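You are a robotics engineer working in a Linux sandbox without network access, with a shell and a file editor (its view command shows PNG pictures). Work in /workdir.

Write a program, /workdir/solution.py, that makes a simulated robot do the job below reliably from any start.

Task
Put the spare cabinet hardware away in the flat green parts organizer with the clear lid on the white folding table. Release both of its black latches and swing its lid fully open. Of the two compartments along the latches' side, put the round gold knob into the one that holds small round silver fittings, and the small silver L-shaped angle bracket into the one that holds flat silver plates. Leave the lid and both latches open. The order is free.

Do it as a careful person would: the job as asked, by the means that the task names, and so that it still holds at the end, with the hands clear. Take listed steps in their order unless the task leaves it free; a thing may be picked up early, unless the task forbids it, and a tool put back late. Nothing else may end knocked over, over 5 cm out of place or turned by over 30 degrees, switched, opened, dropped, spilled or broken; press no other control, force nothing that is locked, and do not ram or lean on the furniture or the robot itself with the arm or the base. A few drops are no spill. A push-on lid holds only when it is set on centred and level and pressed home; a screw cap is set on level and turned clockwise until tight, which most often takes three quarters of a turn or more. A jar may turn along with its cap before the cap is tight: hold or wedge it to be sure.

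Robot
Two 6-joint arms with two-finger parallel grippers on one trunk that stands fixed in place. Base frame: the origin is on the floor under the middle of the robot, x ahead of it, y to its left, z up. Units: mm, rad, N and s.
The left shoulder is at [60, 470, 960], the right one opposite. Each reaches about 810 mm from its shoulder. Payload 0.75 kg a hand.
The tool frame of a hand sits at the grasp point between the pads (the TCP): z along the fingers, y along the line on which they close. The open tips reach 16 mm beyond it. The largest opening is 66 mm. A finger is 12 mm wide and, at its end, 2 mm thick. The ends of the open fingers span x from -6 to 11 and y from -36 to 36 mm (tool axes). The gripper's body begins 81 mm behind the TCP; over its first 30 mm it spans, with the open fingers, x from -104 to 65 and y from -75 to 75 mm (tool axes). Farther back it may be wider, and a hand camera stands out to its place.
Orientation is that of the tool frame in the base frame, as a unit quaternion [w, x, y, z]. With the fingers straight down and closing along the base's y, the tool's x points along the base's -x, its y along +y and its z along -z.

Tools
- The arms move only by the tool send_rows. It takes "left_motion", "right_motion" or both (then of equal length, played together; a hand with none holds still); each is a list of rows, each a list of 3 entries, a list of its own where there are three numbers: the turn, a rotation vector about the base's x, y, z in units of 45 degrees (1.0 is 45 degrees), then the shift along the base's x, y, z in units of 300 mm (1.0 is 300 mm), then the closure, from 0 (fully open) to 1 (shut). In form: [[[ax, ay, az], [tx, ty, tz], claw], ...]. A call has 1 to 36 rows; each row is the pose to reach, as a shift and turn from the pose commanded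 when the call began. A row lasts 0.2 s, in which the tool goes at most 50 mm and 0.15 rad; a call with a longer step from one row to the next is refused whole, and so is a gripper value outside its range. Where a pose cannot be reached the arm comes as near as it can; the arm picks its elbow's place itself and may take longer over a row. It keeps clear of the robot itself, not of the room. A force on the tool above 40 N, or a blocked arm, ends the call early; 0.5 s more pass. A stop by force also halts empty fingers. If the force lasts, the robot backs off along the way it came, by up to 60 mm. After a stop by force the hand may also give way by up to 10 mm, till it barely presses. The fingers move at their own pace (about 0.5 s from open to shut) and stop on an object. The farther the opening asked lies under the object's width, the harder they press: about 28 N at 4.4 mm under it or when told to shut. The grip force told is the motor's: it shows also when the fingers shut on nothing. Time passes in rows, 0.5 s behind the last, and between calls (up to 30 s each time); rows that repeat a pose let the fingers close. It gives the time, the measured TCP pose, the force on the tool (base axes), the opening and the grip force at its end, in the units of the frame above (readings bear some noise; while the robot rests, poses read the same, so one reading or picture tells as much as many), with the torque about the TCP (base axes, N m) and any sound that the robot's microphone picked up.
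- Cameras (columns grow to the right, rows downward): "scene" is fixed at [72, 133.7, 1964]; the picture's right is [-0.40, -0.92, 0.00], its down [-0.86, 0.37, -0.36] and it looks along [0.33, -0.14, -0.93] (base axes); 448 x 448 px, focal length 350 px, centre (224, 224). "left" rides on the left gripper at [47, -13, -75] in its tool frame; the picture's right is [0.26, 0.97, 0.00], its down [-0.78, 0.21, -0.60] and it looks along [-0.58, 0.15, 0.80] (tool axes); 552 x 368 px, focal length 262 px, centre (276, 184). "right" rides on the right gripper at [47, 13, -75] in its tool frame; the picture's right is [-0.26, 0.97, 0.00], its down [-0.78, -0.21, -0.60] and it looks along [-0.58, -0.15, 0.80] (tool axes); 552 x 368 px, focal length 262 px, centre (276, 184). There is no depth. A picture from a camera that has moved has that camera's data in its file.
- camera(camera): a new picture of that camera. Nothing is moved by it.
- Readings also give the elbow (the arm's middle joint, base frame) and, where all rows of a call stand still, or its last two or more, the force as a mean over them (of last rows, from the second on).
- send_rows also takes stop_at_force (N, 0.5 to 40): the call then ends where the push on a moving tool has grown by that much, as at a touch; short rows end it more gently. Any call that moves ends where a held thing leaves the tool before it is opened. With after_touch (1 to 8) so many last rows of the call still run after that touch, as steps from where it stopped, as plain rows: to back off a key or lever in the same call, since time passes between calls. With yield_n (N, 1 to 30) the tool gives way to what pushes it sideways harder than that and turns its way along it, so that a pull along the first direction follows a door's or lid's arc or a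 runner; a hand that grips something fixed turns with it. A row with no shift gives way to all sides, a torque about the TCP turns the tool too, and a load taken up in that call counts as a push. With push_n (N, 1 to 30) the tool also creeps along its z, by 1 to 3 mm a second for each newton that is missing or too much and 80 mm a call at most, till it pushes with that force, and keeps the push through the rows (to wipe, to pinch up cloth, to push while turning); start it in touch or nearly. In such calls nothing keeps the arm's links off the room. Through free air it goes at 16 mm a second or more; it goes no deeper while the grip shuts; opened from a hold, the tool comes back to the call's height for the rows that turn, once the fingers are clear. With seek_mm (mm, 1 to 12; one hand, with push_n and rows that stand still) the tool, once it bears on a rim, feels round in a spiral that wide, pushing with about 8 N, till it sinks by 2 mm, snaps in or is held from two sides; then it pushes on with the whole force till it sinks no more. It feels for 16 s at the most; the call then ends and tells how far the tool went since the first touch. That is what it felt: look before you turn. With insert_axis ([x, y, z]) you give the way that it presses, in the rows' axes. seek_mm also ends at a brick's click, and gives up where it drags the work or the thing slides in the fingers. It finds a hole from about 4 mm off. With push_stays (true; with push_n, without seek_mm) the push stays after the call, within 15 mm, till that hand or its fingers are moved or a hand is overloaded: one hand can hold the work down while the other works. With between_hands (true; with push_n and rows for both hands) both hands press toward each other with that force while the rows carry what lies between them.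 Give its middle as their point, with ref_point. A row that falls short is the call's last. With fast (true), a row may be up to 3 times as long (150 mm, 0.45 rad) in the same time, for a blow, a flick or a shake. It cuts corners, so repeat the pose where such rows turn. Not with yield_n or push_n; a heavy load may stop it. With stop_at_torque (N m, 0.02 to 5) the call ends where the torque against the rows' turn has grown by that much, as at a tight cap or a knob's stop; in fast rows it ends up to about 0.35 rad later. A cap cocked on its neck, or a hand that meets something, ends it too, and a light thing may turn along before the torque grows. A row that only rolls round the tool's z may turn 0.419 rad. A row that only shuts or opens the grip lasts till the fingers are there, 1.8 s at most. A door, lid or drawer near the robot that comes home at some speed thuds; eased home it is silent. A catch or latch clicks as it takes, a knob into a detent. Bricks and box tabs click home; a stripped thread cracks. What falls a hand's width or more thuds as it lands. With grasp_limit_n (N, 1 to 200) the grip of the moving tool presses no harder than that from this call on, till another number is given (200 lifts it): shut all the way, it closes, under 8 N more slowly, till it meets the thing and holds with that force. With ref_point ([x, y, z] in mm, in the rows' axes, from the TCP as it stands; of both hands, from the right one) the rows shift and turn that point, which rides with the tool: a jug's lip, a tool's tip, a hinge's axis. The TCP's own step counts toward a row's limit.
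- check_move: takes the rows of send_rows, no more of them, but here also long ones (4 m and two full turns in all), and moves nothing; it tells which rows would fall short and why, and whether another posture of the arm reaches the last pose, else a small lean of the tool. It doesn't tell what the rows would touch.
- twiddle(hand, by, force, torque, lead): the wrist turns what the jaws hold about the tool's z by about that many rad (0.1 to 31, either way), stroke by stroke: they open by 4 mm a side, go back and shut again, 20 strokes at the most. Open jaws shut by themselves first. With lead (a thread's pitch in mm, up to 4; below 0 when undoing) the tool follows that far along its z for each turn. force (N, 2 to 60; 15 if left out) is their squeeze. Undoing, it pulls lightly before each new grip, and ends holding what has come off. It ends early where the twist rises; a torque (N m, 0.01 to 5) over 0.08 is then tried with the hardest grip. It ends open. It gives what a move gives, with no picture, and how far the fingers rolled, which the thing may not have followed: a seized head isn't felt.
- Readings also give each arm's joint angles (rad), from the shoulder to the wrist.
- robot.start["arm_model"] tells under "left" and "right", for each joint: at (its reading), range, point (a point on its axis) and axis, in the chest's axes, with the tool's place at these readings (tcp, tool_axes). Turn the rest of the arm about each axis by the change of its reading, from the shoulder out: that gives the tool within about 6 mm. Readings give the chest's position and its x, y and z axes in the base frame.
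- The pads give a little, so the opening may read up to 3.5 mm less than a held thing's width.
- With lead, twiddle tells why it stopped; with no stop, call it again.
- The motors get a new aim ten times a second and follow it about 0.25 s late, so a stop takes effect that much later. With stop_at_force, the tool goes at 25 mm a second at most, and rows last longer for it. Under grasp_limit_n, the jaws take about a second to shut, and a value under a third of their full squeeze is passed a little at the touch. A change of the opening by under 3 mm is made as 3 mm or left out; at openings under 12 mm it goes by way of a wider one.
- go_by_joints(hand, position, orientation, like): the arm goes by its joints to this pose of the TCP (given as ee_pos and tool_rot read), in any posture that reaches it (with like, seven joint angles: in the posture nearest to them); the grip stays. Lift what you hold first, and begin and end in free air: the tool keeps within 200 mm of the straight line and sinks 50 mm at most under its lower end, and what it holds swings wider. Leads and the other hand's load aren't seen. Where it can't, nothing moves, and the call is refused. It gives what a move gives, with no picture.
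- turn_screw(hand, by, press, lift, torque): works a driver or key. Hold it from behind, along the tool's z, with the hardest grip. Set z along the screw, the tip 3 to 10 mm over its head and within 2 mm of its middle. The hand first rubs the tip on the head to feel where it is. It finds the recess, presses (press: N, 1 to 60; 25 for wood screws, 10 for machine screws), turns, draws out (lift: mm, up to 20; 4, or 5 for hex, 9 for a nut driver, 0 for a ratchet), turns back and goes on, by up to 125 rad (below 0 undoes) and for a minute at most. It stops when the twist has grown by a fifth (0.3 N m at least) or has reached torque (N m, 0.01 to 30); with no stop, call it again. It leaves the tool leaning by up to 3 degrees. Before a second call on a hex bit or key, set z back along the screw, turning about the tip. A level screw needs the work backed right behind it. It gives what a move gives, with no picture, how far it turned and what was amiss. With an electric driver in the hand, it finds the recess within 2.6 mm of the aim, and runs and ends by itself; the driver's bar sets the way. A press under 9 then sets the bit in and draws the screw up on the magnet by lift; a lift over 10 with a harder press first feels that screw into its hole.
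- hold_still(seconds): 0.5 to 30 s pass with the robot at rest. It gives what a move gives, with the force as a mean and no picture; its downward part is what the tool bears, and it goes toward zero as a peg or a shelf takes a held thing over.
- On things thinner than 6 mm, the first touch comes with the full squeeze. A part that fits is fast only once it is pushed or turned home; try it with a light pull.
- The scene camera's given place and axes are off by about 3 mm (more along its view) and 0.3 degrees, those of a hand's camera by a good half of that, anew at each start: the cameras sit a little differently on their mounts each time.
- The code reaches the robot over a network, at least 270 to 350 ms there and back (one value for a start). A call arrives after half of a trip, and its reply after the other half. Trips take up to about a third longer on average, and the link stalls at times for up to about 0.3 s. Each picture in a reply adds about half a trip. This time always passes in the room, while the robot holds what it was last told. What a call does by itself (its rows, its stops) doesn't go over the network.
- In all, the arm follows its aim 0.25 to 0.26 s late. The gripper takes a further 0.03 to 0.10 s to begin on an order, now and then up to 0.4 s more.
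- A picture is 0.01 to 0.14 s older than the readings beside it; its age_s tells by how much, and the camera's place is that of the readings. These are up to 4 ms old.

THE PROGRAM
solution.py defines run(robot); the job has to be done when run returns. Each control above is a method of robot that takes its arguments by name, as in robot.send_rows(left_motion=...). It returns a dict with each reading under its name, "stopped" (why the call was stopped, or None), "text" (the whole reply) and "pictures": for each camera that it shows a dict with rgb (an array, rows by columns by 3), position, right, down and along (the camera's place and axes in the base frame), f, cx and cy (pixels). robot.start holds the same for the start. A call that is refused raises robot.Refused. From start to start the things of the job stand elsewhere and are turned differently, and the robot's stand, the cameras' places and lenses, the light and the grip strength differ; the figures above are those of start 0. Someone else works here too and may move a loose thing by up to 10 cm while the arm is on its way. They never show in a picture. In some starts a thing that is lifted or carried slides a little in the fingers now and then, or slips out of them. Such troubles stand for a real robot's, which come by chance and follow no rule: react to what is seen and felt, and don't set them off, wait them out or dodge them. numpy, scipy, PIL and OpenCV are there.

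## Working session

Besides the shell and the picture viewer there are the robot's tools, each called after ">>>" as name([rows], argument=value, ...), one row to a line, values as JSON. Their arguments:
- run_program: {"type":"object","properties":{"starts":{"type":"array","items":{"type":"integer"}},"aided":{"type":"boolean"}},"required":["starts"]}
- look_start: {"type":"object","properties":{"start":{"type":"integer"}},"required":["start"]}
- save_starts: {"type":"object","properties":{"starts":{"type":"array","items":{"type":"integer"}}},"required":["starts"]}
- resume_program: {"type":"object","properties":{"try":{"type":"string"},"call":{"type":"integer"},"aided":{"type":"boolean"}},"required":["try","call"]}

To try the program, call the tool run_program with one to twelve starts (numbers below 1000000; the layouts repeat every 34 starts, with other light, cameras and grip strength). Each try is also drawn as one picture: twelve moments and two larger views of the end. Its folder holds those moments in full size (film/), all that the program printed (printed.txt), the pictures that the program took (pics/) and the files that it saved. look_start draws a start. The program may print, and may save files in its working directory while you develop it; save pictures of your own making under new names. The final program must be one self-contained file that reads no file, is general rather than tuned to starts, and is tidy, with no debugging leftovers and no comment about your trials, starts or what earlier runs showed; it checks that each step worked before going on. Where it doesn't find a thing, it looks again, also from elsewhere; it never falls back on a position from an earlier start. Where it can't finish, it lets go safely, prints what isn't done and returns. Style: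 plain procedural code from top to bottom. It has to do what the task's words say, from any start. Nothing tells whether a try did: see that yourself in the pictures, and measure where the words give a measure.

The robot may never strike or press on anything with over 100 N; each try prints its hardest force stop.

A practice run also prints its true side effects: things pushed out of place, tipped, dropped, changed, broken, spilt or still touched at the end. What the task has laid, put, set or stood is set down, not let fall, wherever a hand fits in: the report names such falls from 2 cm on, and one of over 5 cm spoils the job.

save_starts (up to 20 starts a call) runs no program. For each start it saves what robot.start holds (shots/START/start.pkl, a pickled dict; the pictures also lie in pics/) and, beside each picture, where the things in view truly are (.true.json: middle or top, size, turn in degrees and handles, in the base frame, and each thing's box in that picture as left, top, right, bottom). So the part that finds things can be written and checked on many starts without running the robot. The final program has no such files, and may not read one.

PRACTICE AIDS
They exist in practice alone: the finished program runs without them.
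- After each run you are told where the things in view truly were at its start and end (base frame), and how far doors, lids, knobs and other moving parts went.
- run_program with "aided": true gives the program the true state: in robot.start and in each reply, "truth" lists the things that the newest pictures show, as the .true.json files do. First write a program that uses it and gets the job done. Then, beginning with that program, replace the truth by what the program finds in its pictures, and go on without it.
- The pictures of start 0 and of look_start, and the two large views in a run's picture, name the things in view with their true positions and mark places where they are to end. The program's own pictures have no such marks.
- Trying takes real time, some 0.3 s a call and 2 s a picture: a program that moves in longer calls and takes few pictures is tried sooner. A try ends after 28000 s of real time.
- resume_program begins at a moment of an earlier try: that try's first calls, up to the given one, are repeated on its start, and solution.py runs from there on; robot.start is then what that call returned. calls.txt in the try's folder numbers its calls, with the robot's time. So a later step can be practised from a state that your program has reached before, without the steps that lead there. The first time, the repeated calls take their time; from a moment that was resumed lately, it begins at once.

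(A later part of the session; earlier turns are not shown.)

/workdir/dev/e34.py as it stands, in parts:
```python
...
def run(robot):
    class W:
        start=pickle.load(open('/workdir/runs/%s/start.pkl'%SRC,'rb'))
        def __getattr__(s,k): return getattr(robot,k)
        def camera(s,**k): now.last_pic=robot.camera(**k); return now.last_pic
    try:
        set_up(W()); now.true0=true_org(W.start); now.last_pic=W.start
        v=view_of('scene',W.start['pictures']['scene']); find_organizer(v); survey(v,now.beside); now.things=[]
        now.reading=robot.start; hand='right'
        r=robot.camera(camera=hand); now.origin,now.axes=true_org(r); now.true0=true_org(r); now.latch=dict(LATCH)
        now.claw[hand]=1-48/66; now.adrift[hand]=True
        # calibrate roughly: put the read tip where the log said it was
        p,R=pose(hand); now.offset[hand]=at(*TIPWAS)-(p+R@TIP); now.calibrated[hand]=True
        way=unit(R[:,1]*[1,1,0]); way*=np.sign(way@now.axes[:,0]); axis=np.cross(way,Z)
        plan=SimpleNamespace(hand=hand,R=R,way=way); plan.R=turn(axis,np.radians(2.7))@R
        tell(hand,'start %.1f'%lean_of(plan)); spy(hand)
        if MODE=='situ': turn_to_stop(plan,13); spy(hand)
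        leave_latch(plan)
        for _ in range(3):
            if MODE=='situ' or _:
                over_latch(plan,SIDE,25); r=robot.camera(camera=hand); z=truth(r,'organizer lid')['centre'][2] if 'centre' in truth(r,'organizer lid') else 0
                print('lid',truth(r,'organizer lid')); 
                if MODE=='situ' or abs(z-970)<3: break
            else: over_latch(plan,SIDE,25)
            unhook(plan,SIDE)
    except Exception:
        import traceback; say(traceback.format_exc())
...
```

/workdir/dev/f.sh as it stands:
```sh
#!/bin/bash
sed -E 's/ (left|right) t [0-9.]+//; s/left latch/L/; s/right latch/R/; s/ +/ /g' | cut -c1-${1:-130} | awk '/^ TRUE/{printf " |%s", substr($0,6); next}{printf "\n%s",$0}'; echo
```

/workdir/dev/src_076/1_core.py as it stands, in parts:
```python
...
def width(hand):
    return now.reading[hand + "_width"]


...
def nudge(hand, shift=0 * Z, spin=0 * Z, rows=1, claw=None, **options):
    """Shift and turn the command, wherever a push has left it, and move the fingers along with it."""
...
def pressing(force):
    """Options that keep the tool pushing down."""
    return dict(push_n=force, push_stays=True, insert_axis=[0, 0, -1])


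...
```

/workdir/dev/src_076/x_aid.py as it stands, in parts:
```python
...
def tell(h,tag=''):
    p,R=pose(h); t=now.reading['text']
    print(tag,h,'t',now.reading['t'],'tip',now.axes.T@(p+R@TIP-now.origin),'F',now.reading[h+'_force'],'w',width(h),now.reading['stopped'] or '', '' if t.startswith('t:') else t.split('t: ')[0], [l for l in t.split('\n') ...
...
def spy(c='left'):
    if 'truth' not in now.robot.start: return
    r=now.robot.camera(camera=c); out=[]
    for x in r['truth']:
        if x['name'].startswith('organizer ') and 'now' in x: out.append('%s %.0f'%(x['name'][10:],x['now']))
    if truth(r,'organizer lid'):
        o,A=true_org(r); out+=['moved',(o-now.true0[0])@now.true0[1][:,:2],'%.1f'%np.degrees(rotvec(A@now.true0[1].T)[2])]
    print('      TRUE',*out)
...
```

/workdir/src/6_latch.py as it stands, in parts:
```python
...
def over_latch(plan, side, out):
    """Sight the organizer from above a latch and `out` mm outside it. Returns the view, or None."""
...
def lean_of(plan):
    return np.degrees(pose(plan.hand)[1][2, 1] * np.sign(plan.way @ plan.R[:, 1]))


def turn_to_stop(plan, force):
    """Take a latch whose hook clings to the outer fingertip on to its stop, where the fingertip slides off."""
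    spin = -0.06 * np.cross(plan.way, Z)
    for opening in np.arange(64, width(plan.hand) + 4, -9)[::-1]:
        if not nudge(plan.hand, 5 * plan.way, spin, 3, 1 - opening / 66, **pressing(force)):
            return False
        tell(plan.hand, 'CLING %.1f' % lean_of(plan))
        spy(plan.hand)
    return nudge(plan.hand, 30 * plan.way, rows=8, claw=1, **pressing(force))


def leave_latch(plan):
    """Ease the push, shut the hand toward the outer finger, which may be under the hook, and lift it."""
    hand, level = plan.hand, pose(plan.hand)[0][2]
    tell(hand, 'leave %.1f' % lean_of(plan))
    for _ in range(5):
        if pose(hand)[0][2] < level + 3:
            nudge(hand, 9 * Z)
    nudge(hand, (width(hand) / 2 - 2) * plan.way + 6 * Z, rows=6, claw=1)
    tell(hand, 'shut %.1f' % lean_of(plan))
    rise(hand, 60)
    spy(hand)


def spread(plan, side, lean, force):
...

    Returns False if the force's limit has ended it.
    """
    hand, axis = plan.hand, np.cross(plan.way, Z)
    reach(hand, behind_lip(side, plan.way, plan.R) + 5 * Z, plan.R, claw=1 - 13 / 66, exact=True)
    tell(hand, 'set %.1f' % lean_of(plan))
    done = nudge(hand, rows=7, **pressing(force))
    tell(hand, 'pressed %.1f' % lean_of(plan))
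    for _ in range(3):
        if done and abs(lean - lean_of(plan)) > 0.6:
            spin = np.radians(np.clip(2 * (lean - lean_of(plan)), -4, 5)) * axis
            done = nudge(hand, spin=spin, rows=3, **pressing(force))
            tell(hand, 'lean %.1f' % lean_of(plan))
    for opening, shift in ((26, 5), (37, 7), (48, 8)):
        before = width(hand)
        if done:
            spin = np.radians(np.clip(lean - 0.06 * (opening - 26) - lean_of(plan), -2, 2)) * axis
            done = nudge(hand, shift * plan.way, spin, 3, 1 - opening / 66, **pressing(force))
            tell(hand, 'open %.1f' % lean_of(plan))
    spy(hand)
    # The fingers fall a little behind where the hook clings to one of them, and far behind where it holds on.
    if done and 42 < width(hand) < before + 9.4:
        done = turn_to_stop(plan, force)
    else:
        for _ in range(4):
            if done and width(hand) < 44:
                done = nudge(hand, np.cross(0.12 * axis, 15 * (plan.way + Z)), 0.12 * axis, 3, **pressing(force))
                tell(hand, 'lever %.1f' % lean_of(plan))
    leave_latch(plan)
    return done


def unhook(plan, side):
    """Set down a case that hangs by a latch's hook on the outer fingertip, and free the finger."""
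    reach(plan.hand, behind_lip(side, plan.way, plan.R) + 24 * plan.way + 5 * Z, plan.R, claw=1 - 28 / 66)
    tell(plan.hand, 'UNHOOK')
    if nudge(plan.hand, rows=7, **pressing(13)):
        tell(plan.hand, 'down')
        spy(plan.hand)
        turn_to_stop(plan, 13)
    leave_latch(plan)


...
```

```bash
cd /workdir; R=$(ls -d runs/* | tail -1); echo $R; cat $R/log.txt | dev/f.sh 150; sed -i "s/^MODE='post'; SRC='070_start4088'; SIDE=-1; LATCH={-1:0.,1:60.}/MODE='situ'; SRC='056_start2063'; SIDE=-1; LATCH={-1:0.,1:60.}/; s/^TIPWAS=.*/TIPWAS=(138.8,-66.4,979.3)/" dev/e34.py; ./mk e34
```

```text
runs/079_start4088

 above 0.32 [ 0.3 0.5 0.1 -0.5]
 above 0.87 [ 0.2 0.1 0.1 -1. ]
 organizer 36163.17 [0.32, 0.87]
start 5.2 tip [136.7 -64.2 978.3] F [17.1, 21.7, 24.1] w 45.8  | L 22 R 60 lid -0 moved [0. 0.] 0.0
leave 5.2 tip [136.7 -64.2 978.3] F [17.1, 21.7, 24.1] w 45.8 
shut 8.0 tip [159.8 -61.1 979.6] F [17.3, 21.1, 7.3] w 24.7  | L 24 R 60 lid -0 moved [18.3 7.7] -1.6
 sight right [0.09, 0.15, 0.17, 0.07, 0.11] [ 0.3 0.1 -0. 0.7 -0.4 -0.5 -0. 0.2 -0.1 0.1 -1.2 -0.5]
UNHOOK tip [154.5 -65.6 979.7] F [12.6, 19.9, 9.9] w 27.8 
down tip [155.6 -65.6 979.3] F [6.2, 8.5, 18.3] w 28.3  | L 13 R 60 lid -0 moved [20. 4.] -1.6
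CLING 2.6 tip [157.1 -66. 980. ] F [10.6, 15.2, 20.9] w 37.0  | L 20 R 60 lid -0 moved [20. 4.] -1.6
CLING -1.5 tip [159.9 -65.8 980.5] F [8.8, 14.8, 21.2] w 45.8  | L 28 R 60 lid -0 moved [20. 4.] -1.6
CLING -5.4 tip [161.6 -66.4 980.7] F [12.7, 15.1, 22.3] w 54.0  | L 32 R 60 lid -0 moved [20.7 3.2] -1.6
CLING -9.3 tip [164.9 -67. 981.1] F [12.0, 14.6, 21.6] w 63.1  | L 40 R 60 lid -0 moved [21.2 1. ] -1.6
leave -9.3 tip [193.2 -66.4 976. ] F [12.5, 17.2, 16.6] w 0.0 
shut -6.0 tip [203.2 -67. 989.3] F [-9.1, -12.2, -12.3] w 0.0  | L 39 R 60 lid -0 moved [40.8 -1.1] -1.6
 sight right [0.12, 0.19, 0.17, 0.12, 0.04] [-0.1 0.1 -0.1 -0.1 -0.8 0. 0.2 0.2 -0.1 -1.2 -1.3 0.5]
lid {'name': 'organizer lid', 'centre': [451.0, -43.0, 996.0], 'handles': [[346.0, -167.0, 1015.0]], 'moves': 'turns', 'axis': [-0.76, 0.65, 0.0], 'pi
UNHOOK tip [152.5 -63.5 978.9] F [12.6, 17.6, 9.1] w 28.3 
down tip [153. -63.5 979.6] F [9.7, 13.2, 20.8] w 28.6  | L 13 R 60 lid -0 moved [17.9 3.5] -1.6
CLING 2.6 tip [154.7 -63.5 979.9] F [11.8, 14.4, 21.2] w 37.2  | L 19 R 60 lid -0 moved [17.9 3.5] -1.6
CLING -1.1 tip [158.3 -63.8 980.3] F [10.2, 14.5, 21.1] w 46.3  | L 28 R 60 lid -0 moved [17.9 3.5] -1.6
CLING -5.6 tip [158.7 -63.9 981.1] F [11.4, 15.4, 21.5] w 54.0  | L 32 R 60 lid -0 moved [17.9 3.5] -1.6
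CLING -9.2 tip [163.2 -65.3 980.2] F [11.2, 15.4, 20.8] w 63.1  | L 42 R 60 lid -0 moved [18.6 4.1] -1.6
leave -9.3 tip [190.9 -63.8 975.9] F [11.3, 17.2, 17.1] w 0.0 
shut -5.8 tip [201.5 -62.5 989.1] F [-10.2, -13.1, -11.4] w 0.0  | L 40 R 60 lid -0 moved [38. 5.6] -1.6
 sight right [0.17, 0.19, 0.21, 0.12, 0.07] [ 0.2 0.2 -0. 0.5 -0.5 -0.4 0.1 0.3 -0.1 -0.3 -1.3 -0.3]
lid {'name': 'organizer lid', 'centre': [450.0, -42.0, 996.0], 'handles': [[346.0, -167.0, 1015.0]], 'moves': 'turns', 'axis': [-0.77, 0.64, 0.0], 'pi
UNHOOK tip [152.6 -63.8 978.4] F [15.3, 19.1, 8.8] w 27.8 
down tip [152.3 -63.4 978. ] F [11.7, 13.3, 20.7] w 27.4  | L 16 R 60 lid -0 moved [32.3 0.7] -0.8
CLING 2.2 tip [154.4 -63.8 976.5] F [12.2, 13.5, 19.6] w 36.7  | L 16 R 60 lid -0 moved [30.3 1.6] -0.8
CLING -1.5 tip [157.6 -63.5 975.1] F [11.1, 12.1, 20.1] w 46.1  | L 19 R 60 lid -0 moved [29. 2.1] -1.2
CLING -5.4 tip [160.8 -64.1 973.2] F [10.0, 13.2, 18.2] w 54.7  | L 30 R 60 lid -0 moved [27.6 1.1] -1.6
CLING -8.9 tip [164.2 -64.9 970.4] F [12.2, 13.8, 18.2] w 64.3  | L 42 R 60 lid -0 moved [27.6 1.1] -1.6
leave -7.7 tip [198.4 -63.9 961.5] F [3.2, 2.9, 3.9] w 0.0 
shut -5.8 tip [201.7 -63.6 976.9] F [-2.6, -5.3, -8.0] w 0.0  | L 43 R 60 lid -0 moved [35.3 -2.3] 0.0
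```

>>> resume_program(try="056_start2063", call=45, aided=true)

```text
start 2063: the program ran to its end; ended at 99 s after 18 calls; force stops 0; side effects: none; picture: runs/080_start2063/film.png
truly, at the start (base frame, mm): organizer left latch middle [209.0, -91.0, 957.0], turned to 0.0 degrees (shut 0.0, open 60.0); organizer right latch middle [223.0, -220.0, 957.0], turned to 0.0 degrees (shut 0.0, open 60.0); organizer lid middle [373.0, -138.0, 970.0], turned to -0.0 degrees (shut 0.0, open 105.0); brass cabinet knob middle [407.0, 74.0, 893.0], turned -51.0 degrees; organizer's front right compartment top [306.0, -203.0, 884.0], turned -82.0 degrees; angle bracket middle [273.0, 60.0, 900.0], turned -145.0 degrees; organizer's front left compartment top [293.0, -90.0, 884.0], turned -82.0 degrees; impact driver middle [380.0, -450.0, 1018.0], turned 10.0 degrees; impact driver chuck middle [459.0, -436.0, 1071.0], turned to 0.0 degrees (shut 0.0, open 360.0); impact driver battery middle [385.0, -449.0, 908.0], turned 10.0 degrees; green parts cup middle [320.0, 310.0, 935.0], turned -90.0 degrees; plinth clip pack middle [400.0, 440.0, 896.0], turned 0.0 degrees; impact driver battery release catch middle [444.0, -439.0, 908.0], turned to -0.0 degrees (shut 0.0, open 14.0); cam fitting middle [305.0, 325.0, 890.0], turned -95.0 degrees; lid middle [550.0, -640.0, 1120.0], turned -90.0 degrees; cam fitting middle [335.0, 325.0, 890.0], turned -93.0 degrees
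truly, at the end (base frame, mm): organizer left latch middle [190.0, -91.0, 941.0], turned to 60.0 degrees (shut 0.0, open 60.0); organizer right latch middle [205.0, -220.0, 941.0], turned to 59.5 degrees (shut 0.0, open 60.0); organizer lid middle [382.0, -133.0, 970.0], turned to -0.0 degrees (shut 0.0, open 105.0); brass cabinet knob middle [407.0, 74.0, 893.0], turned -51.0 degrees; organizer's front right compartment top [315.0, -199.0, 884.0], turned -81.0 degrees; angle bracket middle [273.0, 60.0, 900.0], turned -145.0 degrees; organizer's front left compartment top [301.0, -85.0, 884.0], turned -81.0 degrees; hinge mounting plate middle [266.0, -64.0, 889.0], turned -84.0 degrees; hinge mounting plate middle [273.0, -112.0, 889.0], turned -81.0 degrees; cam fitting middle [281.0, -179.0, 890.0], turned -79.0 degrees; hinge mounting plate middle [329.0, -57.0, 889.0], turned -79.0 degrees; hinge mounting plate middle [336.0, -105.0, 889.0], turned -84.0 degrees; cam fitting middle [286.0, -226.0, 890.0], turned -86.0 degrees; parts organizer middle [379.0, -133.0, 916.0], turned -83.0 degrees; door damper middle [422.0, -66.0, 891.0], turned -80.0 degrees; fluted dowel middle [434.0, -161.0, 889.0], turned -79.0 degrees
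truly, parts that move: organizer left latch turns from 0 (shut) to 60 (open) degrees: 0 at the start, 0 to 60 on the way, 60 at the end; organizer right latch turns from 0 (shut) to 60 (open) degrees: 0 at the start, 0 to 59.5 on the way, 59.5 at the end; organizer lid turns from 0 (shut) to 105 (open) degrees: -0 at the start, -0 to -0 on the way, -0 at the end; impact driver chuck turns from 0 (shut) to 360 (open) degrees: 0 at the start, 0 to 0 on the way, 0 at the end; impact driver battery release catch turns from 0 (shut) to 14 (open) degrees: -0 at the start, -0 to -0 on the way, -0 at the end
```

```bash
cd /workdir; R=$(ls -d runs/* | tail -1); echo $R; cat $R/log.txt | dev/f.sh 150
```

```text
runs/080_start2063

 above 0.34 [-1. 0.1 -0.1 -0.5]
 above 0.73 [ 0.5 0.3 -0.3 -0.9]
 organizer 39484.42 [0.34, 0.73]
start 3.4 tip [138.8 -66.4 979.3] F [10.4, 17.5, 22.2] w 45.6  | L 23 R 59 lid -0 moved [0. 0.] 0.0
CLING 0.6 tip [143.2 -66.6 979. ] F [12.5, 17.6, 24.2] w 53.9  | L 32 R 59 lid -0 moved [0. 0.] 0.0
CLING -2.8 tip [147.3 -66.7 977. ] F [11.5, 17.3, 21.8] w 62.3  | L 42 R 59 lid -0 moved [0. 0.] 0.0 | L 57 R 59 lid -0 moved [0. 0.] 0.0
leave -0.6 tip [186.4 -63.1 964.3] F [3.6, 8.1, 4.6] w 0.0 
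shut -0.2 tip [187.7 -62.2 974.7] F [-3.2, -6.1, -8.1] w 0.0  | L 60 R 60 lid -0 moved [ 1. -0.1] 0.0
 sight right [0.55, 0.61, 0.63] [-0.2 0.6 0.5 0.4 -0.5 0.4 -0.1 -0.2 -0.8 0.4 0.9 1. ]
lid {'name': 'organizer lid', 'centre': [382.0, -133.0, 970.0], 'handles': [[220.0, -153.0, 961.0]], 'moves': 'turns', 'axis': [-0.12, 0.99, 0.0], 'pi
```

```bash
cd /workdir; python - <<'E'
s=open('src/6_latch.py').read()
s=s.replace("def unhook(plan, side):","def unhook(plan, side, force):")
s=s.replace("""    if nudge(plan.hand, rows=7, **pressing(13)):
        tell(plan.hand, 'down')
        spy(plan.hand)
        turn_to_stop(plan, 13)""","""    if nudge(plan.hand, rows=7, **pressing(force)):
        tell(plan.hand, 'down')
        spy(plan.hand)
        turn_to_stop(plan, force)""")
s=s.replace("""            for _ in range(3):
                if over_latch(plan, side, 25) is not None:
                    break
                unhook(plan, side)
""","""            for push in (20, 16, 24):
                if over_latch(plan, side, 25) is not None:
                    break
                unhook(plan, side, push)
""")
s=s.replace("rows=8, claw=1, **pressing(force))","rows=8, claw=1, **pressing(force + 3))")
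open('src/6_latch.py','w').write(s)
s=open('dev/e34.py').read()
s=s.replace("unhook(plan,SIDE)","unhook(plan,SIDE,(20,16,24)[_])").replace("MODE='situ';","MODE='post';",1)
open('dev/e34.py','w').write(s)
E
./mk e34
```

```text
(no output)
```

>>> resume_program(try="056_start2063", call=45, aided=true)

```text
start 2063: the program ran to its end; ended at 115 s after 31 calls; force stops 0; side effects: none; picture: runs/081_start2063/film.png
truly, at the start (base frame, mm): organizer left latch middle [209.0, -91.0, 957.0], turned to 0.0 degrees (shut 0.0, open 60.0); organizer right latch middle [223.0, -220.0, 957.0], turned to 0.0 degrees (shut 0.0, open 60.0); organizer lid middle [373.0, -138.0, 970.0], turned to -0.0 degrees (shut 0.0, open 105.0); brass cabinet knob middle [407.0, 74.0, 893.0], turned -51.0 degrees; organizer's front right compartment top [306.0, -203.0, 884.0], turned -82.0 degrees; angle bracket middle [273.0, 60.0, 900.0], turned -145.0 degrees; organizer's front left compartment top [293.0, -90.0, 884.0], turned -82.0 degrees; impact driver middle [380.0, -450.0, 1018.0], turned 10.0 degrees; impact driver chuck middle [459.0, -436.0, 1071.0], turned to 0.0 degrees (shut 0.0, open 360.0); impact driver battery middle [385.0, -449.0, 908.0], turned 10.0 degrees; green parts cup middle [320.0, 310.0, 935.0], turned -90.0 degrees; plinth clip pack middle [400.0, 440.0, 896.0], turned 0.0 degrees; impact driver battery release catch middle [444.0, -439.0, 908.0], turned to -0.0 degrees (shut 0.0, open 14.0); cam fitting middle [305.0, 325.0, 890.0], turned -95.0 degrees; lid middle [550.0, -640.0, 1120.0], turned -90.0 degrees; cam fitting middle [335.0, 325.0, 890.0], turned -93.0 degrees
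truly, at the end (base frame, mm): organizer left latch middle [153.0, -106.0, 943.0], turned to 55.8 degrees (shut 0.0, open 60.0); organizer right latch middle [182.0, -232.0, 941.0], turned to 59.6 degrees (shut 0.0, open 60.0); organizer lid middle [347.0, -126.0, 970.0], turned to -0.0 degrees (shut 0.0, open 105.0); brass cabinet knob middle [407.0, 74.0, 893.0], turned -51.0 degrees; organizer's front right compartment top [288.0, -199.0, 884.0], turned -75.0 degrees; angle bracket middle [273.0, 60.0, 900.0], turned -145.0 degrees; hinge mounting plate middle [242.0, -67.0, 889.0], turned -76.0 degrees; hinge mounting plate middle [254.0, -114.0, 889.0], turned -75.0 degrees; hinge mounting plate middle [302.0, -53.0, 889.0], turned -72.0 degrees; hinge mounting plate middle [314.0, -100.0, 889.0], turned -77.0 degrees; cam fitting middle [272.0, -180.0, 890.0], turned -71.0 degrees; parts organizer middle [345.0, -127.0, 916.0], turned -77.0 degrees; cam fitting middle [280.0, -226.0, 890.0], turned -79.0 degrees; door damper middle [409.0, -48.0, 891.0], turned -75.0 degrees; fluted dowel middle [429.0, -141.0, 889.0], turned -70.0 degrees; fluted dowel middle [439.0, -186.0, 889.0], turned -80.0 degrees
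truly, parts that move: organizer left latch turns from 0 (shut) to 60 (open) degrees: 0 at the start, 0 to 55.8 on the way, 55.8 at the end; organizer right latch turns from 0 (shut) to 60 (open) degrees: 0 at the start, 0 to 59.6 on the way, 59.6 at the end; organizer lid turns from 0 (shut) to 105 (open) degrees: -0 at the start, -0 to -0 on the way, -0 at the end; impact driver chuck turns from 0 (shut) to 360 (open) degrees: 0 at the start, 0 to 0 on the way, 0 at the end; impact driver battery release catch turns from 0 (shut) to 14 (open) degrees: -0 at the start, -0 to -0 on the way, -0 at the end
```

```bash
cd /workdir; R=$(ls -d runs/* | tail -1); echo $R; cat $R/log.txt | dev/f.sh 150; sed -i "s/SRC='056_start2063'/SRC='070_start4088'/; s/^TIPWAS=.*/TIPWAS=(136.7,-64.2,978.3)/" dev/e34.py; ./mk e34
```

```text
runs/081_start2063

 above 0.34 [-1. 0.1 -0.1 -0.5]
 above 0.73 [ 0.5 0.3 -0.3 -0.9]
 organizer 39484.42 [0.34, 0.73]
start 3.4 tip [138.8 -66.4 979.3] F [10.4, 17.5, 22.2] w 45.6  | L 23 R 59 lid -0 moved [0. 0.] 0.0
leave 3.4 tip [138.8 -66.4 979.3] F [10.4, 17.5, 22.2] w 45.6 
shut 6.6 tip [165.8 -65.4 980.9] F [9.3, 14.9, 1.8] w 0.0  | L 27 R 59 lid -0 moved [11.9 0.2] 0.6
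 sight right [0.25, 0.29, 0.27, 0.23, 0.27] [-0.5 0.4 -0.2 -1.2 -1.4 -0.2 0.7 0.2 -0.4 -3.8 -1.3 1.2]
UNHOOK tip [153.3 -61.7 979.2] F [4.2, 12.0, 25.7] w 28.6 
down tip [153.6 -62.3 979.7] F [2.3, 8.0, 26.1] w 28.6  | L 18 R 60 lid -0 moved [10.2 2.4] 0.6
CLING 2.4 tip [152.9 -62.1 980.3] F [5.7, 10.5, 28.5] w 37.4  | L 22 R 60 lid -0 moved [10.2 0.8] 0.0
CLING -1.5 tip [153.6 -62.4 980.5] F [7.2, 9.6, 29.0] w 45.5  | L 27 R 60 lid -0 moved [10.2 0.8] 0.0
CLING -4.3 tip [162.1 -62.8 977. ] F [2.6, 9.4, 26.2] w 56.2  | L 44 R 60 lid -0 moved [10.2 0.8] 0.0
CLING -8.0 tip [166.1 -64.2 974.7] F [1.4, 5.9, 22.9] w 64.0  | L 55 R 60 lid -0 moved [9.2 0.9] 0.0
leave -8.3 tip [194.3 -66.6 967.8] F [4.3, 14.5, 20.1] w 0.0 
shut -8.1 tip [191.1 -61. 976.7] F [2.0, -4.6, 2.2] w 0.0  | L 56 R 60 lid -0 moved [ 34.7 -11.5] 6.4
 sight right [0.62, 0.51, 0.64] [-0.8 0.7 0.3 -1. -0.6 0.7 0.5 -0.1 -0.7 -2.8 0.4 2.8]
lid {'name': 'organizer lid', 'centre': [347.0, -126.0, 970.0], 'handles': [[188.0, -164.0, 961.0]], 'moves': 'turns', 'axis': [-0.23, 0.97, 0.0], 'pi
```

>>> resume_program(try="070_start4088", call=122, aided=true)

```text
start 4088: the program ran to its end; ended at 322 s after 55 calls; force stops 0; side effects: organizer was pushed out of place; picture: runs/082_start4088/film.png
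truly, at the start (base frame, mm): organizer left latch middle [402.0, -182.0, 957.0], turned to 0.0 degrees (shut 0.0, open 60.0); organizer right latch middle [529.0, -206.0, 957.0], turned to 0.0 degrees (shut 0.0, open 60.0); organizer lid middle [494.0, -39.0, 970.0], turned to -0.0 degrees (shut 0.0, open 105.0); brass cabinet knob middle [385.0, 214.0, 893.0], turned -7.0 degrees; organizer's front right compartment top [537.0, -122.0, 884.0], turned -9.0 degrees; angle bracket middle [331.0, 214.0, 900.0], turned -58.0 degrees; organizer's front left compartment top [425.0, -101.0, 884.0], turned -9.0 degrees; green parts cup middle [370.0, 460.0, 935.0], turned -90.0 degrees; impact driver middle [430.0, -300.0, 1018.0], turned 10.0 degrees; cam fitting middle [355.0, 475.0, 890.0], turned -95.0 degrees; cam fitting middle [354.0, 446.0, 890.0], turned -88.0 degrees; twist drill bit middle [350.0, -470.0, 884.0], turned -90.0 degrees; cam fitting middle [385.0, 475.0, 890.0], turned -93.0 degrees; cam fitting middle [386.0, 444.0, 890.0], turned -93.0 degrees; impact driver chuck middle [509.0, -286.0, 1071.0], turned to 0.0 degrees (shut 0.0, open 360.0); carpenter pencil middle [367.0, 380.0, 883.0], turned 0.0 degrees
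truly, at the end (base frame, mm): organizer left latch middle [273.0, -153.0, 953.0], turned to 30.7 degrees (shut 0.0, open 60.0); organizer right latch middle [365.0, -246.0, 941.0], turned to 60.0 degrees (shut 0.0, open 60.0); organizer lid middle [435.0, -62.0, 970.0], turned to -0.0 degrees (shut 0.0, open 105.0); brass cabinet knob middle [343.0, 121.0, 893.0], turned -37.0 degrees; organizer's front right compartment top [431.0, -156.0, 884.0], turned -38.0 degrees; angle bracket middle [331.0, 214.0, 900.0], turned -58.0 degrees; organizer's front left compartment top [344.0, -82.0, 884.0], turned -38.0 degrees; hinge mounting plate middle [360.0, -100.0, 889.0], turned -40.0 degrees; hinge mounting plate middle [323.0, -69.0, 889.0], turned -39.0 degrees; hinge mounting plate middle [357.0, -29.0, 889.0], turned -39.0 degrees; hinge mounting plate middle [395.0, -62.0, 889.0], turned -40.0 degrees; parts organizer middle [434.0, -64.0, 916.0], turned -40.0 degrees; impact driver middle [430.0, -300.0, 1018.0], turned 10.0 degrees; cam fitting middle [486.0, -133.0, 890.0], turned -47.0 degrees; cam fitting middle [496.0, -122.0, 890.0], turned -51.0 degrees; impact driver chuck middle [509.0, -286.0, 1071.0], turned to 0.0 degrees (shut 0.0, open 360.0)
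truly, parts that move: organizer left latch turns from 0 (shut) to 60 (open) degrees: 0 at the start, 0 to 54.9 on the way, 30.7 at the end; organizer right latch turns from 0 (shut) to 60 (open) degrees: 0 at the start, 0 to 60 on the way, 60 at the end; organizer lid turns from 0 (shut) to 105 (open) degrees: -0 at the start, -0 to -0 on the way, -0 at the end; impact driver chuck turns from 0 (shut) to 360 (open) degrees: 0 at the start, 0 to 0 on the way, 0 at the end; impact driver trigger slides from 0 (shut) to 8 (open) mm: -0 at the start, -0 to -0 on the way, -0 at the end
```

```bash
cd /workdir; R=$(ls -d runs/* | tail -1); echo $R; cat $R/log.txt | dev/f.sh 150
```

```text
runs/082_start4088

 above 0.32 [ 0.3 0.5 0.1 -0.5]
 above 0.87 [ 0.2 0.1 0.1 -1. ]
 organizer 36163.17 [0.32, 0.87]
start 5.2 tip [136.7 -64.2 978.3] F [17.1, 21.7, 24.1] w 45.8  | L 22 R 60 lid -0 moved [0. 0.] 0.0
leave 5.2 tip [136.7 -64.2 978.3] F [17.1, 21.7, 24.1] w 45.8 
shut 8.0 tip [159.8 -61.1 979.6] F [17.7, 21.2, 7.3] w 24.7  | L 24 R 60 lid -0 moved [18.3 7.7] -1.6
 sight right [0.12, 0.16, 0.16, 0.08, 0.11] [-0.1 0.5 -0.2 -0.1 -1.9 -0.5 0.6 0.5 -0.4 -3.1 -2.7 -0.7]
UNHOOK tip [153.8 -65.1 979.7] F [13.1, 18.7, 10.9] w 27.8 
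down tip [154.5 -65.7 979.6] F [7.5, 9.8, 28.0] w 28.8  | L 13 R 60 lid -0 moved [18.6 4.1] -1.6
CLING 1.2 tip [155.8 -66. 980.3] F [8.0, 13.4, 30.2] w 37.7  | L 20 R 60 lid -0 moved [18.6 4.1] -1.6
CLING -2.2 tip [159.5 -66.7 980.4] F [8.1, 10.6, 28.3] w 46.3  | L 29 R 60 lid -0 moved [18.6 4.1] -1.6
CLING -6.4 tip [159.8 -66.3 981.1] F [9.8, 13.4, 28.8] w 54.2  | L 33 R 60 lid -0 moved [18.6 4.1] -1.6
CLING -9.8 tip [164.3 -67.3 979.7] F [8.4, 13.8, 28.2] w 63.8  | L 44 R 60 lid -0 moved [18.6 4.1] -1.6
leave -10.1 tip [192.3 -67.3 972.6] F [7.1, 11.7, 24.6] w 0.0 
shut -6.1 tip [202.7 -69.4 987.2] F [-10.2, -12.6, -12.6] w 0.0  | L 40 R 60 lid -0 moved [39. 0.4] -2.4
 sight right [0.01, 0.18, 0.15, 0.13, 0.12] [ 0. 0.2 -0.1 0. -0.7 -0.1 0.2 0.2 -0.2 -0.8 -1.2 0.3]
lid {'name': 'organizer lid', 'centre': [454.0, -44.0, 997.0], 'handles': [[349.0, -168.0, 1016.0]], 'moves': 'turns', 'axis': [-0.76, 0.65, 0.0], 'pi
UNHOOK tip [152.9 -67.2 979.7] F [15.5, 18.1, 8.5] w 28.1 
down tip [153.6 -66.4 979.9] F [10.6, 11.6, 24.6] w 28.6  | L 13 R 60 lid -0 moved [18.7 3.3] -2.4
CLING 1.7 tip [155.2 -67. 980.6] F [9.8, 12.0, 23.4] w 37.4  | L 19 R 60 lid -0 moved [18.7 3.3] -2.4
CLING -1.9 tip [159.5 -67.2 980.8] F [9.7, 9.0, 25.1] w 45.8  | L 28 R 60 lid -0 moved [18.7 3.3] -2.4
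CLING -5.7 tip [161. -67.1 980.1] F [9.2, 10.2, 24.9] w 54.7  | L 35 R 60 lid -0 moved [19.5 3.9] -2.4
CLING -8.6 tip [166.7 -68.2 977.5] F [7.5, 9.9, 23.0] w 64.1  | L 47 R 60 lid -0 moved [19.5 3.9] -2.4
leave -8.8 tip [193.8 -68.6 971.4] F [8.2, 14.0, 16.4] w 0.0 
shut -6.2 tip [201.9 -66.5 983.8] F [-10.7, -12.3, -10.7] w 0.0  | L 38 R 60 lid -0 moved [37.9 3.4] -2.4
 sight right [0.23, 0.22, 0.32, 0.23, 0.26] [ 0.1 0.4 -0.2 0.1 -1.7 -0.3 0.4 0.5 -0.4 -2.2 -2.6 -0. ]
lid {'name': 'organizer lid', 'centre': [435.0, -62.0, 970.0], 'handles': [[330.0, -187.0, 961.0]], 'moves': 'turns', 'axis': [-0.76, 0.65, 0.0], 'piv
```

```bash
cd /workdir; python - <<'E'
s=open('src/6_latch.py').read()
a=s.index('def turn_to_stop'); b=s.index('def leave_latch')
s=s[:a]+'''def turn_to_stop(plan, force):
    """Take a latch whose hook clings to the outer fingertip on to its stop, and lean the finger off it."""
    hand, axis = plan.hand, np.cross(plan.way, Z)
    for opening in np.arange(64, width(hand) + 4, -9)[::-1]:
        spin = np.radians(np.clip(-2 - lean_of(plan), -3.5, 0)) * axis
        if not nudge(hand, 5 * plan.way, spin, 3, 1 - opening / 66, **pressing(force)):
            return
        tell(hand, 'CLING %.1f' % lean_of(plan))
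        spy(hand)
    if nudge(hand, 30 * plan.way, rows=8, claw=1, **pressing(force + 3)):
        tell(hand, 'CLING shut %.1f' % lean_of(plan))
        spy(hand)
        nudge(hand, -4 * plan.way, 0.3 * axis, 7, **pressing(force))
        spy(hand)


'''+s[b:]
s=s.replace("        done = turn_to_stop(plan, force)\n","        turn_to_stop(plan, force)\n")
open('src/6_latch.py','w').write(s)
E
./mk e34
```

```text
(no output)
```

>>> resume_program(try="070_start4088", call=122, aided=true)

```text
start 4088: the program ran to its end; ended at 300 s after 37 calls; force stops 0; side effects: none; picture: runs/083_start4088/film.png
truly, at the start (base frame, mm): organizer left latch middle [402.0, -182.0, 957.0], turned to 0.0 degrees (shut 0.0, open 60.0); organizer right latch middle [529.0, -206.0, 957.0], turned to 0.0 degrees (shut 0.0, open 60.0); organizer lid middle [494.0, -39.0, 970.0], turned to -0.0 degrees (shut 0.0, open 105.0); brass cabinet knob middle [385.0, 214.0, 893.0], turned -7.0 degrees; organizer's front right compartment top [537.0, -122.0, 884.0], turned -9.0 degrees; angle bracket middle [331.0, 214.0, 900.0], turned -58.0 degrees; organizer's front left compartment top [425.0, -101.0, 884.0], turned -9.0 degrees; green parts cup middle [370.0, 460.0, 935.0], turned -90.0 degrees; impact driver middle [430.0, -300.0, 1018.0], turned 10.0 degrees; cam fitting middle [355.0, 475.0, 890.0], turned -95.0 degrees; cam fitting middle [354.0, 446.0, 890.0], turned -88.0 degrees; twist drill bit middle [350.0, -470.0, 884.0], turned -90.0 degrees; cam fitting middle [385.0, 475.0, 890.0], turned -93.0 degrees; cam fitting middle [386.0, 444.0, 890.0], turned -93.0 degrees; impact driver chuck middle [509.0, -286.0, 1071.0], turned to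 0.0 degrees (shut 0.0, open 360.0); carpenter pencil middle [367.0, 380.0, 883.0], turned 0.0 degrees
truly, at the end (base frame, mm): organizer left latch middle [286.0, -136.0, 941.0], turned to 60.0 degrees (shut 0.0, open 60.0); organizer right latch middle [385.0, -219.0, 941.0], turned to 60.0 degrees (shut 0.0, open 60.0); organizer lid middle [454.0, -35.0, 970.0], turned to -0.0 degrees (shut 0.0, open 105.0); brass cabinet knob middle [343.0, 121.0, 893.0], turned -37.0 degrees; organizer's front right compartment top [451.0, -128.0, 884.0], turned -38.0 degrees; angle bracket middle [331.0, 214.0, 900.0], turned -58.0 degrees; hinge mounting plate middle [341.0, -43.0, 889.0], turned -38.0 degrees; hinge mounting plate middle [379.0, -74.0, 889.0], turned -39.0 degrees; hinge mounting plate middle [374.0, -3.0, 889.0], turned -40.0 degrees; hinge mounting plate middle [415.0, -36.0, 889.0], turned -39.0 degrees; parts organizer middle [453.0, -36.0, 916.0], turned -40.0 degrees; impact driver middle [430.0, -300.0, 1018.0], turned 10.0 degrees; cam fitting middle [505.0, -105.0, 890.0], turned -47.0 degrees; cam fitting middle [515.0, -94.0, 890.0], turned -46.0 degrees; impact driver chuck middle [509.0, -286.0, 1071.0], turned to 0.0 degrees (shut 0.0, open 360.0); impact driver battery middle [435.0, -299.0, 908.0], turned 10.0 degrees
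truly, parts that move: organizer left latch turns from 0 (shut) to 60 (open) degrees: 0 at the start, 0 to 60 on the way, 60 at the end; organizer right latch turns from 0 (shut) to 60 (open) degrees: 0 at the start, 0 to 60 on the way, 60 at the end; organizer lid turns from 0 (shut) to 105 (open) degrees: -0 at the start, -0 to -0 on the way, -0 at the end; impact driver chuck turns from 0 (shut) to 360 (open) degrees: 0 at the start, 0 to 0 on the way, 0 at the end; impact driver trigger slides from 0 (shut) to 8 (open) mm: -0 at the start, -0 to -0 on the way, -0 at the end
```

```bash
cd /workdir; R=$(ls -d runs/* | tail -1); echo $R; cat $R/log.txt | dev/f.sh 150 | tail -n +5; sed -i "s/^MODE='post'; SRC='070_start4088'; SIDE=-1; LATCH={-1:0.,1:60.}/MODE='situ'; SRC='052_start1046'; SIDE=1; LATCH={-1:0.,1:0.}/; s/^TIPWAS=.*/TIPWAS=(138.3,70.4,975.1)/" dev/e34.py; ./mk e34
```

```text
runs/083_start4088
start 5.2 tip [136.7 -64.2 978.3] F [17.1, 21.7, 24.1] w 45.8  | L 22 R 60 lid -0 moved [0. 0.] 0.0
leave 5.2 tip [136.7 -64.2 978.3] F [17.1, 21.7, 24.1] w 45.8 
shut 7.8 tip [159.4 -61.1 980.5] F [17.6, 20.9, 7.3] w 24.7  | L 24 R 60 lid -0 moved [17.6 7.3] -2.0
 sight right [0.09, 0.16, 0.16, 0.01, 0.05] [ 0.3 0.2 -0. 0.6 -0.5 -0.4 0. 0.2 -0.1 -0.1 -1.2 -0.4]
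UNHOOK tip [153.5 -66. 980. ] F [12.4, 19.5, 9.6] w 27.8 
down tip [154.5 -66.1 979.7] F [7.5, 11.1, 27.5] w 28.6  | L 13 R 60 lid -0 moved [19.3 2.5] -2.4
CLING 1.4 tip [155.5 -66.4 980.7] F [8.8, 11.9, 28.9] w 37.9  | L 19 R 60 lid -0 moved [19.3 2.5] -2.4
CLING -2.3 tip [159.3 -66.6 980.3] F [6.7, 11.5, 29.0] w 46.3  | L 28 R 60 lid -0 moved [19.3 2.5] -2.4
CLING -3.1 tip [159.9 -66.8 979.6] F [11.5, 15.6, 27.6] w 54.0  | L 33 R 60 lid -0 moved [19.3 2.5] -2.4
CLING -2.5 tip [167.6 -67.9 974.1] F [7.6, 13.4, 25.6] w 63.8  | L 46 R 60 lid -0 moved [20.7 3.2] -1.6
CLING shut -0.3 tip [198.1 -68.6 953.1] F [13.0, 18.1, 8.8] w 0.0  | L 60 R 60 lid -0 moved [16.7 4.2] -2.4 | L 60 R 60 lid -0 moved [17.9 3.5] -1.6
leave 12.3 tip [198.5 -67.8 947.9] F [-10.2, -15.8, 26.4] w 0.0 
shut 16.8 tip [203.2 -68.4 966.6] F [-12.2, -16.4, -6.0] w 0.0  | L 60 R 60 lid -0 moved [22.3 0.3] -0.8
 sight right [0.6, 0.69, 0.69] [ 0. 1.1 0.4 1. -1.4 -0.5 0.3 0.2 -1.1 -1.4 -1.3 -0.6]
lid {'name': 'organizer lid', 'centre': [454.0, -35.0, 970.0], 'handles': [[350.0, -160.0, 961.0]], 'moves': 'turns', 'axis': [-0.77, 0.64, 0.0], 'piv
```

>>> resume_program(try="052_start1046", call=135, aided=true)

```text
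start 1046: the program ran to its end; ended at 317 s after 22 calls; force stops 0; side effects: organizer was pushed out of place; picture: runs/084_start1046/film.png
truly, at the start (base frame, mm): organizer left latch middle [478.0, -144.0, 957.0], turned to 0.0 degrees (shut 0.0, open 60.0); organizer right latch middle [559.0, -43.0, 957.0], turned to 0.0 degrees (shut 0.0, open 60.0); organizer lid middle [395.0, 5.0, 970.0], turned to -0.0 degrees (shut 0.0, open 105.0); brass cabinet knob middle [364.0, 255.0, 893.0], turned -137.0 degrees; angle bracket middle [288.0, 237.0, 900.0], turned 34.0 degrees; organizer's front left compartment top [417.0, -86.0, 884.0], turned 53.0 degrees; green parts cup middle [320.0, 510.0, 935.0], turned -90.0 degrees; lid middle [550.0, -440.0, 1120.0], turned -90.0 degrees; impact driver middle [380.0, -250.0, 1018.0], turned 10.0 degrees; cam fitting middle [304.0, 496.0, 890.0], turned -88.0 degrees; cam fitting middle [336.0, 494.0, 890.0], turned -93.0 degrees; cam fitting middle [305.0, 525.0, 890.0], turned -95.0 degrees; cam fitting middle [335.0, 525.0, 890.0], turned -93.0 degrees; carpenter pencil middle [317.0, 430.0, 883.0], turned 0.0 degrees; twist drill bit middle [300.0, -420.0, 884.0], turned -90.0 degrees; impact driver chuck middle [459.0, -236.0, 1071.0], turned to 0.0 degrees (shut 0.0, open 360.0)
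truly, at the end (base frame, mm): organizer left latch middle [271.0, -95.0, 957.0], turned to 0.0 degrees (shut 0.0, open 60.0); organizer right latch middle [397.0, -136.0, 941.0], turned to 60.0 degrees (shut 0.0, open 60.0); organizer lid middle [352.0, 56.0, 970.0], turned to -0.0 degrees (shut 0.0, open 105.0); brass cabinet knob middle [477.0, 517.0, 893.0], turned -65.0 degrees; organizer's front right compartment top [401.0, -24.0, 884.0], turned -4.0 degrees; angle bracket middle [519.0, 582.0, 900.0], turned 39.0 degrees; impact driver middle [380.0, -250.0, 1018.0], turned 10.0 degrees; impact driver chuck middle [459.0, -236.0, 1071.0], turned to 0.0 degrees (shut 0.0, open 360.0); cam fitting middle [375.0, -53.0, 890.0], turned -1.0 degrees; cam fitting middle [422.0, -58.0, 890.0], turned -8.0 degrees; hinge mounting plate middle [308.0, -46.0, 889.0], turned -4.0 degrees; cam fitting middle [429.0, 3.0, 890.0], turned -6.0 degrees; impact driver battery middle [385.0, -249.0, 908.0], turned 10.0 degrees; impact driver battery release catch middle [444.0, -239.0, 908.0], turned to -0.0 degrees (shut 0.0, open 14.0); hinge mounting plate middle [314.0, 17.0, 889.0], turned -7.0 degrees; hinge mounting plate middle [259.0, -42.0, 889.0], turned -6.0 degrees
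truly, parts that move: organizer left latch turns from 0 (shut) to 60 (open) degrees: 0 at the start, 0 to 0 on the way, 0 at the end; organizer right latch turns from 0 (shut) to 60 (open) degrees: 0 at the start, 0 to 60 on the way, 60 at the end; organizer lid turns from 0 (shut) to 105 (open) degrees: -0 at the start, -0 to -0 on the way, -0 at the end; impact driver chuck turns from 0 (shut) to 360 (open) degrees: 0 at the start, 0 to 0 on the way, 0 at the end; open hinge carton front flap turns from 0 (shut) to 120 (open) degrees: 62 at the start, 61.9 to 62 on the way, 61.9 at the end; impact driver battery release catch turns from 0 (shut) to 14 (open) degrees: -0 at the start, -0 to -0 on the way, -0 at the end; open hinge carton right flap turns from 0 (shut) to 120 (open) degrees: 92 at the start, 92 to 92 on the way, 92 at the end; impact driver trigger slides from 0 (shut) to 8 (open) mm: -0 at the start, -0 to -0 on the way, -0 at the end
```

```bash
cd /workdir; R=$(ls -d runs/* | tail -1); echo $R; cat $R/log.txt | dev/f.sh 150 | tail -n +5
```

```text
runs/084_start1046
start 5.6 tip [138.3 70.4 975.1] F [10.7, 17.4, 19.6] w 44.2  | L 0 R 26 lid -0 moved [0. 0.] 0.0
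CLING 2.2 tip [142.5 70.2 973.6] F [9.7, 17.1, 23.7] w 52.6  | L 0 R 35 lid -0 moved [0. 0.] 0.0
CLING -1.2 tip [147.1 70.1 971. ] F [9.5, 15.9, 19.5] w 60.6  | L 0 R 45 lid -0 moved [0. 0.] 0.0
CLING shut 1.6 tip [179.9 67.6 949.5] F [11.2, 18.4, 11.5] w 0.0  | L 0 R 60 lid -0 moved [-1.1 1.9] 0.0 | L 0 R 60 lid -0 moved [0.7 4.1] 0.0 | L 0 R 60 lid -0 moved [0.7 4.1] 0.0
leave 16.5 tip [181.8 68.8 945.6] F [-10.4, -8.7, 15.7] w 0.0 
shut 19.1 tip [187. 67.3 959.6] F [-12.0, -16.5, -6.0] w 0.0  | L 0 R 60 lid -0 moved [4.1 6.4] -1.8
 sight right [0.72, 0.77, 0.85] [ 0.3 -0.2 -0.1 -0.2 -0.4 -0.3 -0.1 0. 0. 0.7 -0.1 -0.8]
lid {'name': 'organizer lid', 'centre': [352.0, 56.0, 970.0], 'handles': [[335.0, -107.0, 961.0]], 'moves': 'turns', 'axis': [-0.99, 0.1, 0.0], 'pivot
```

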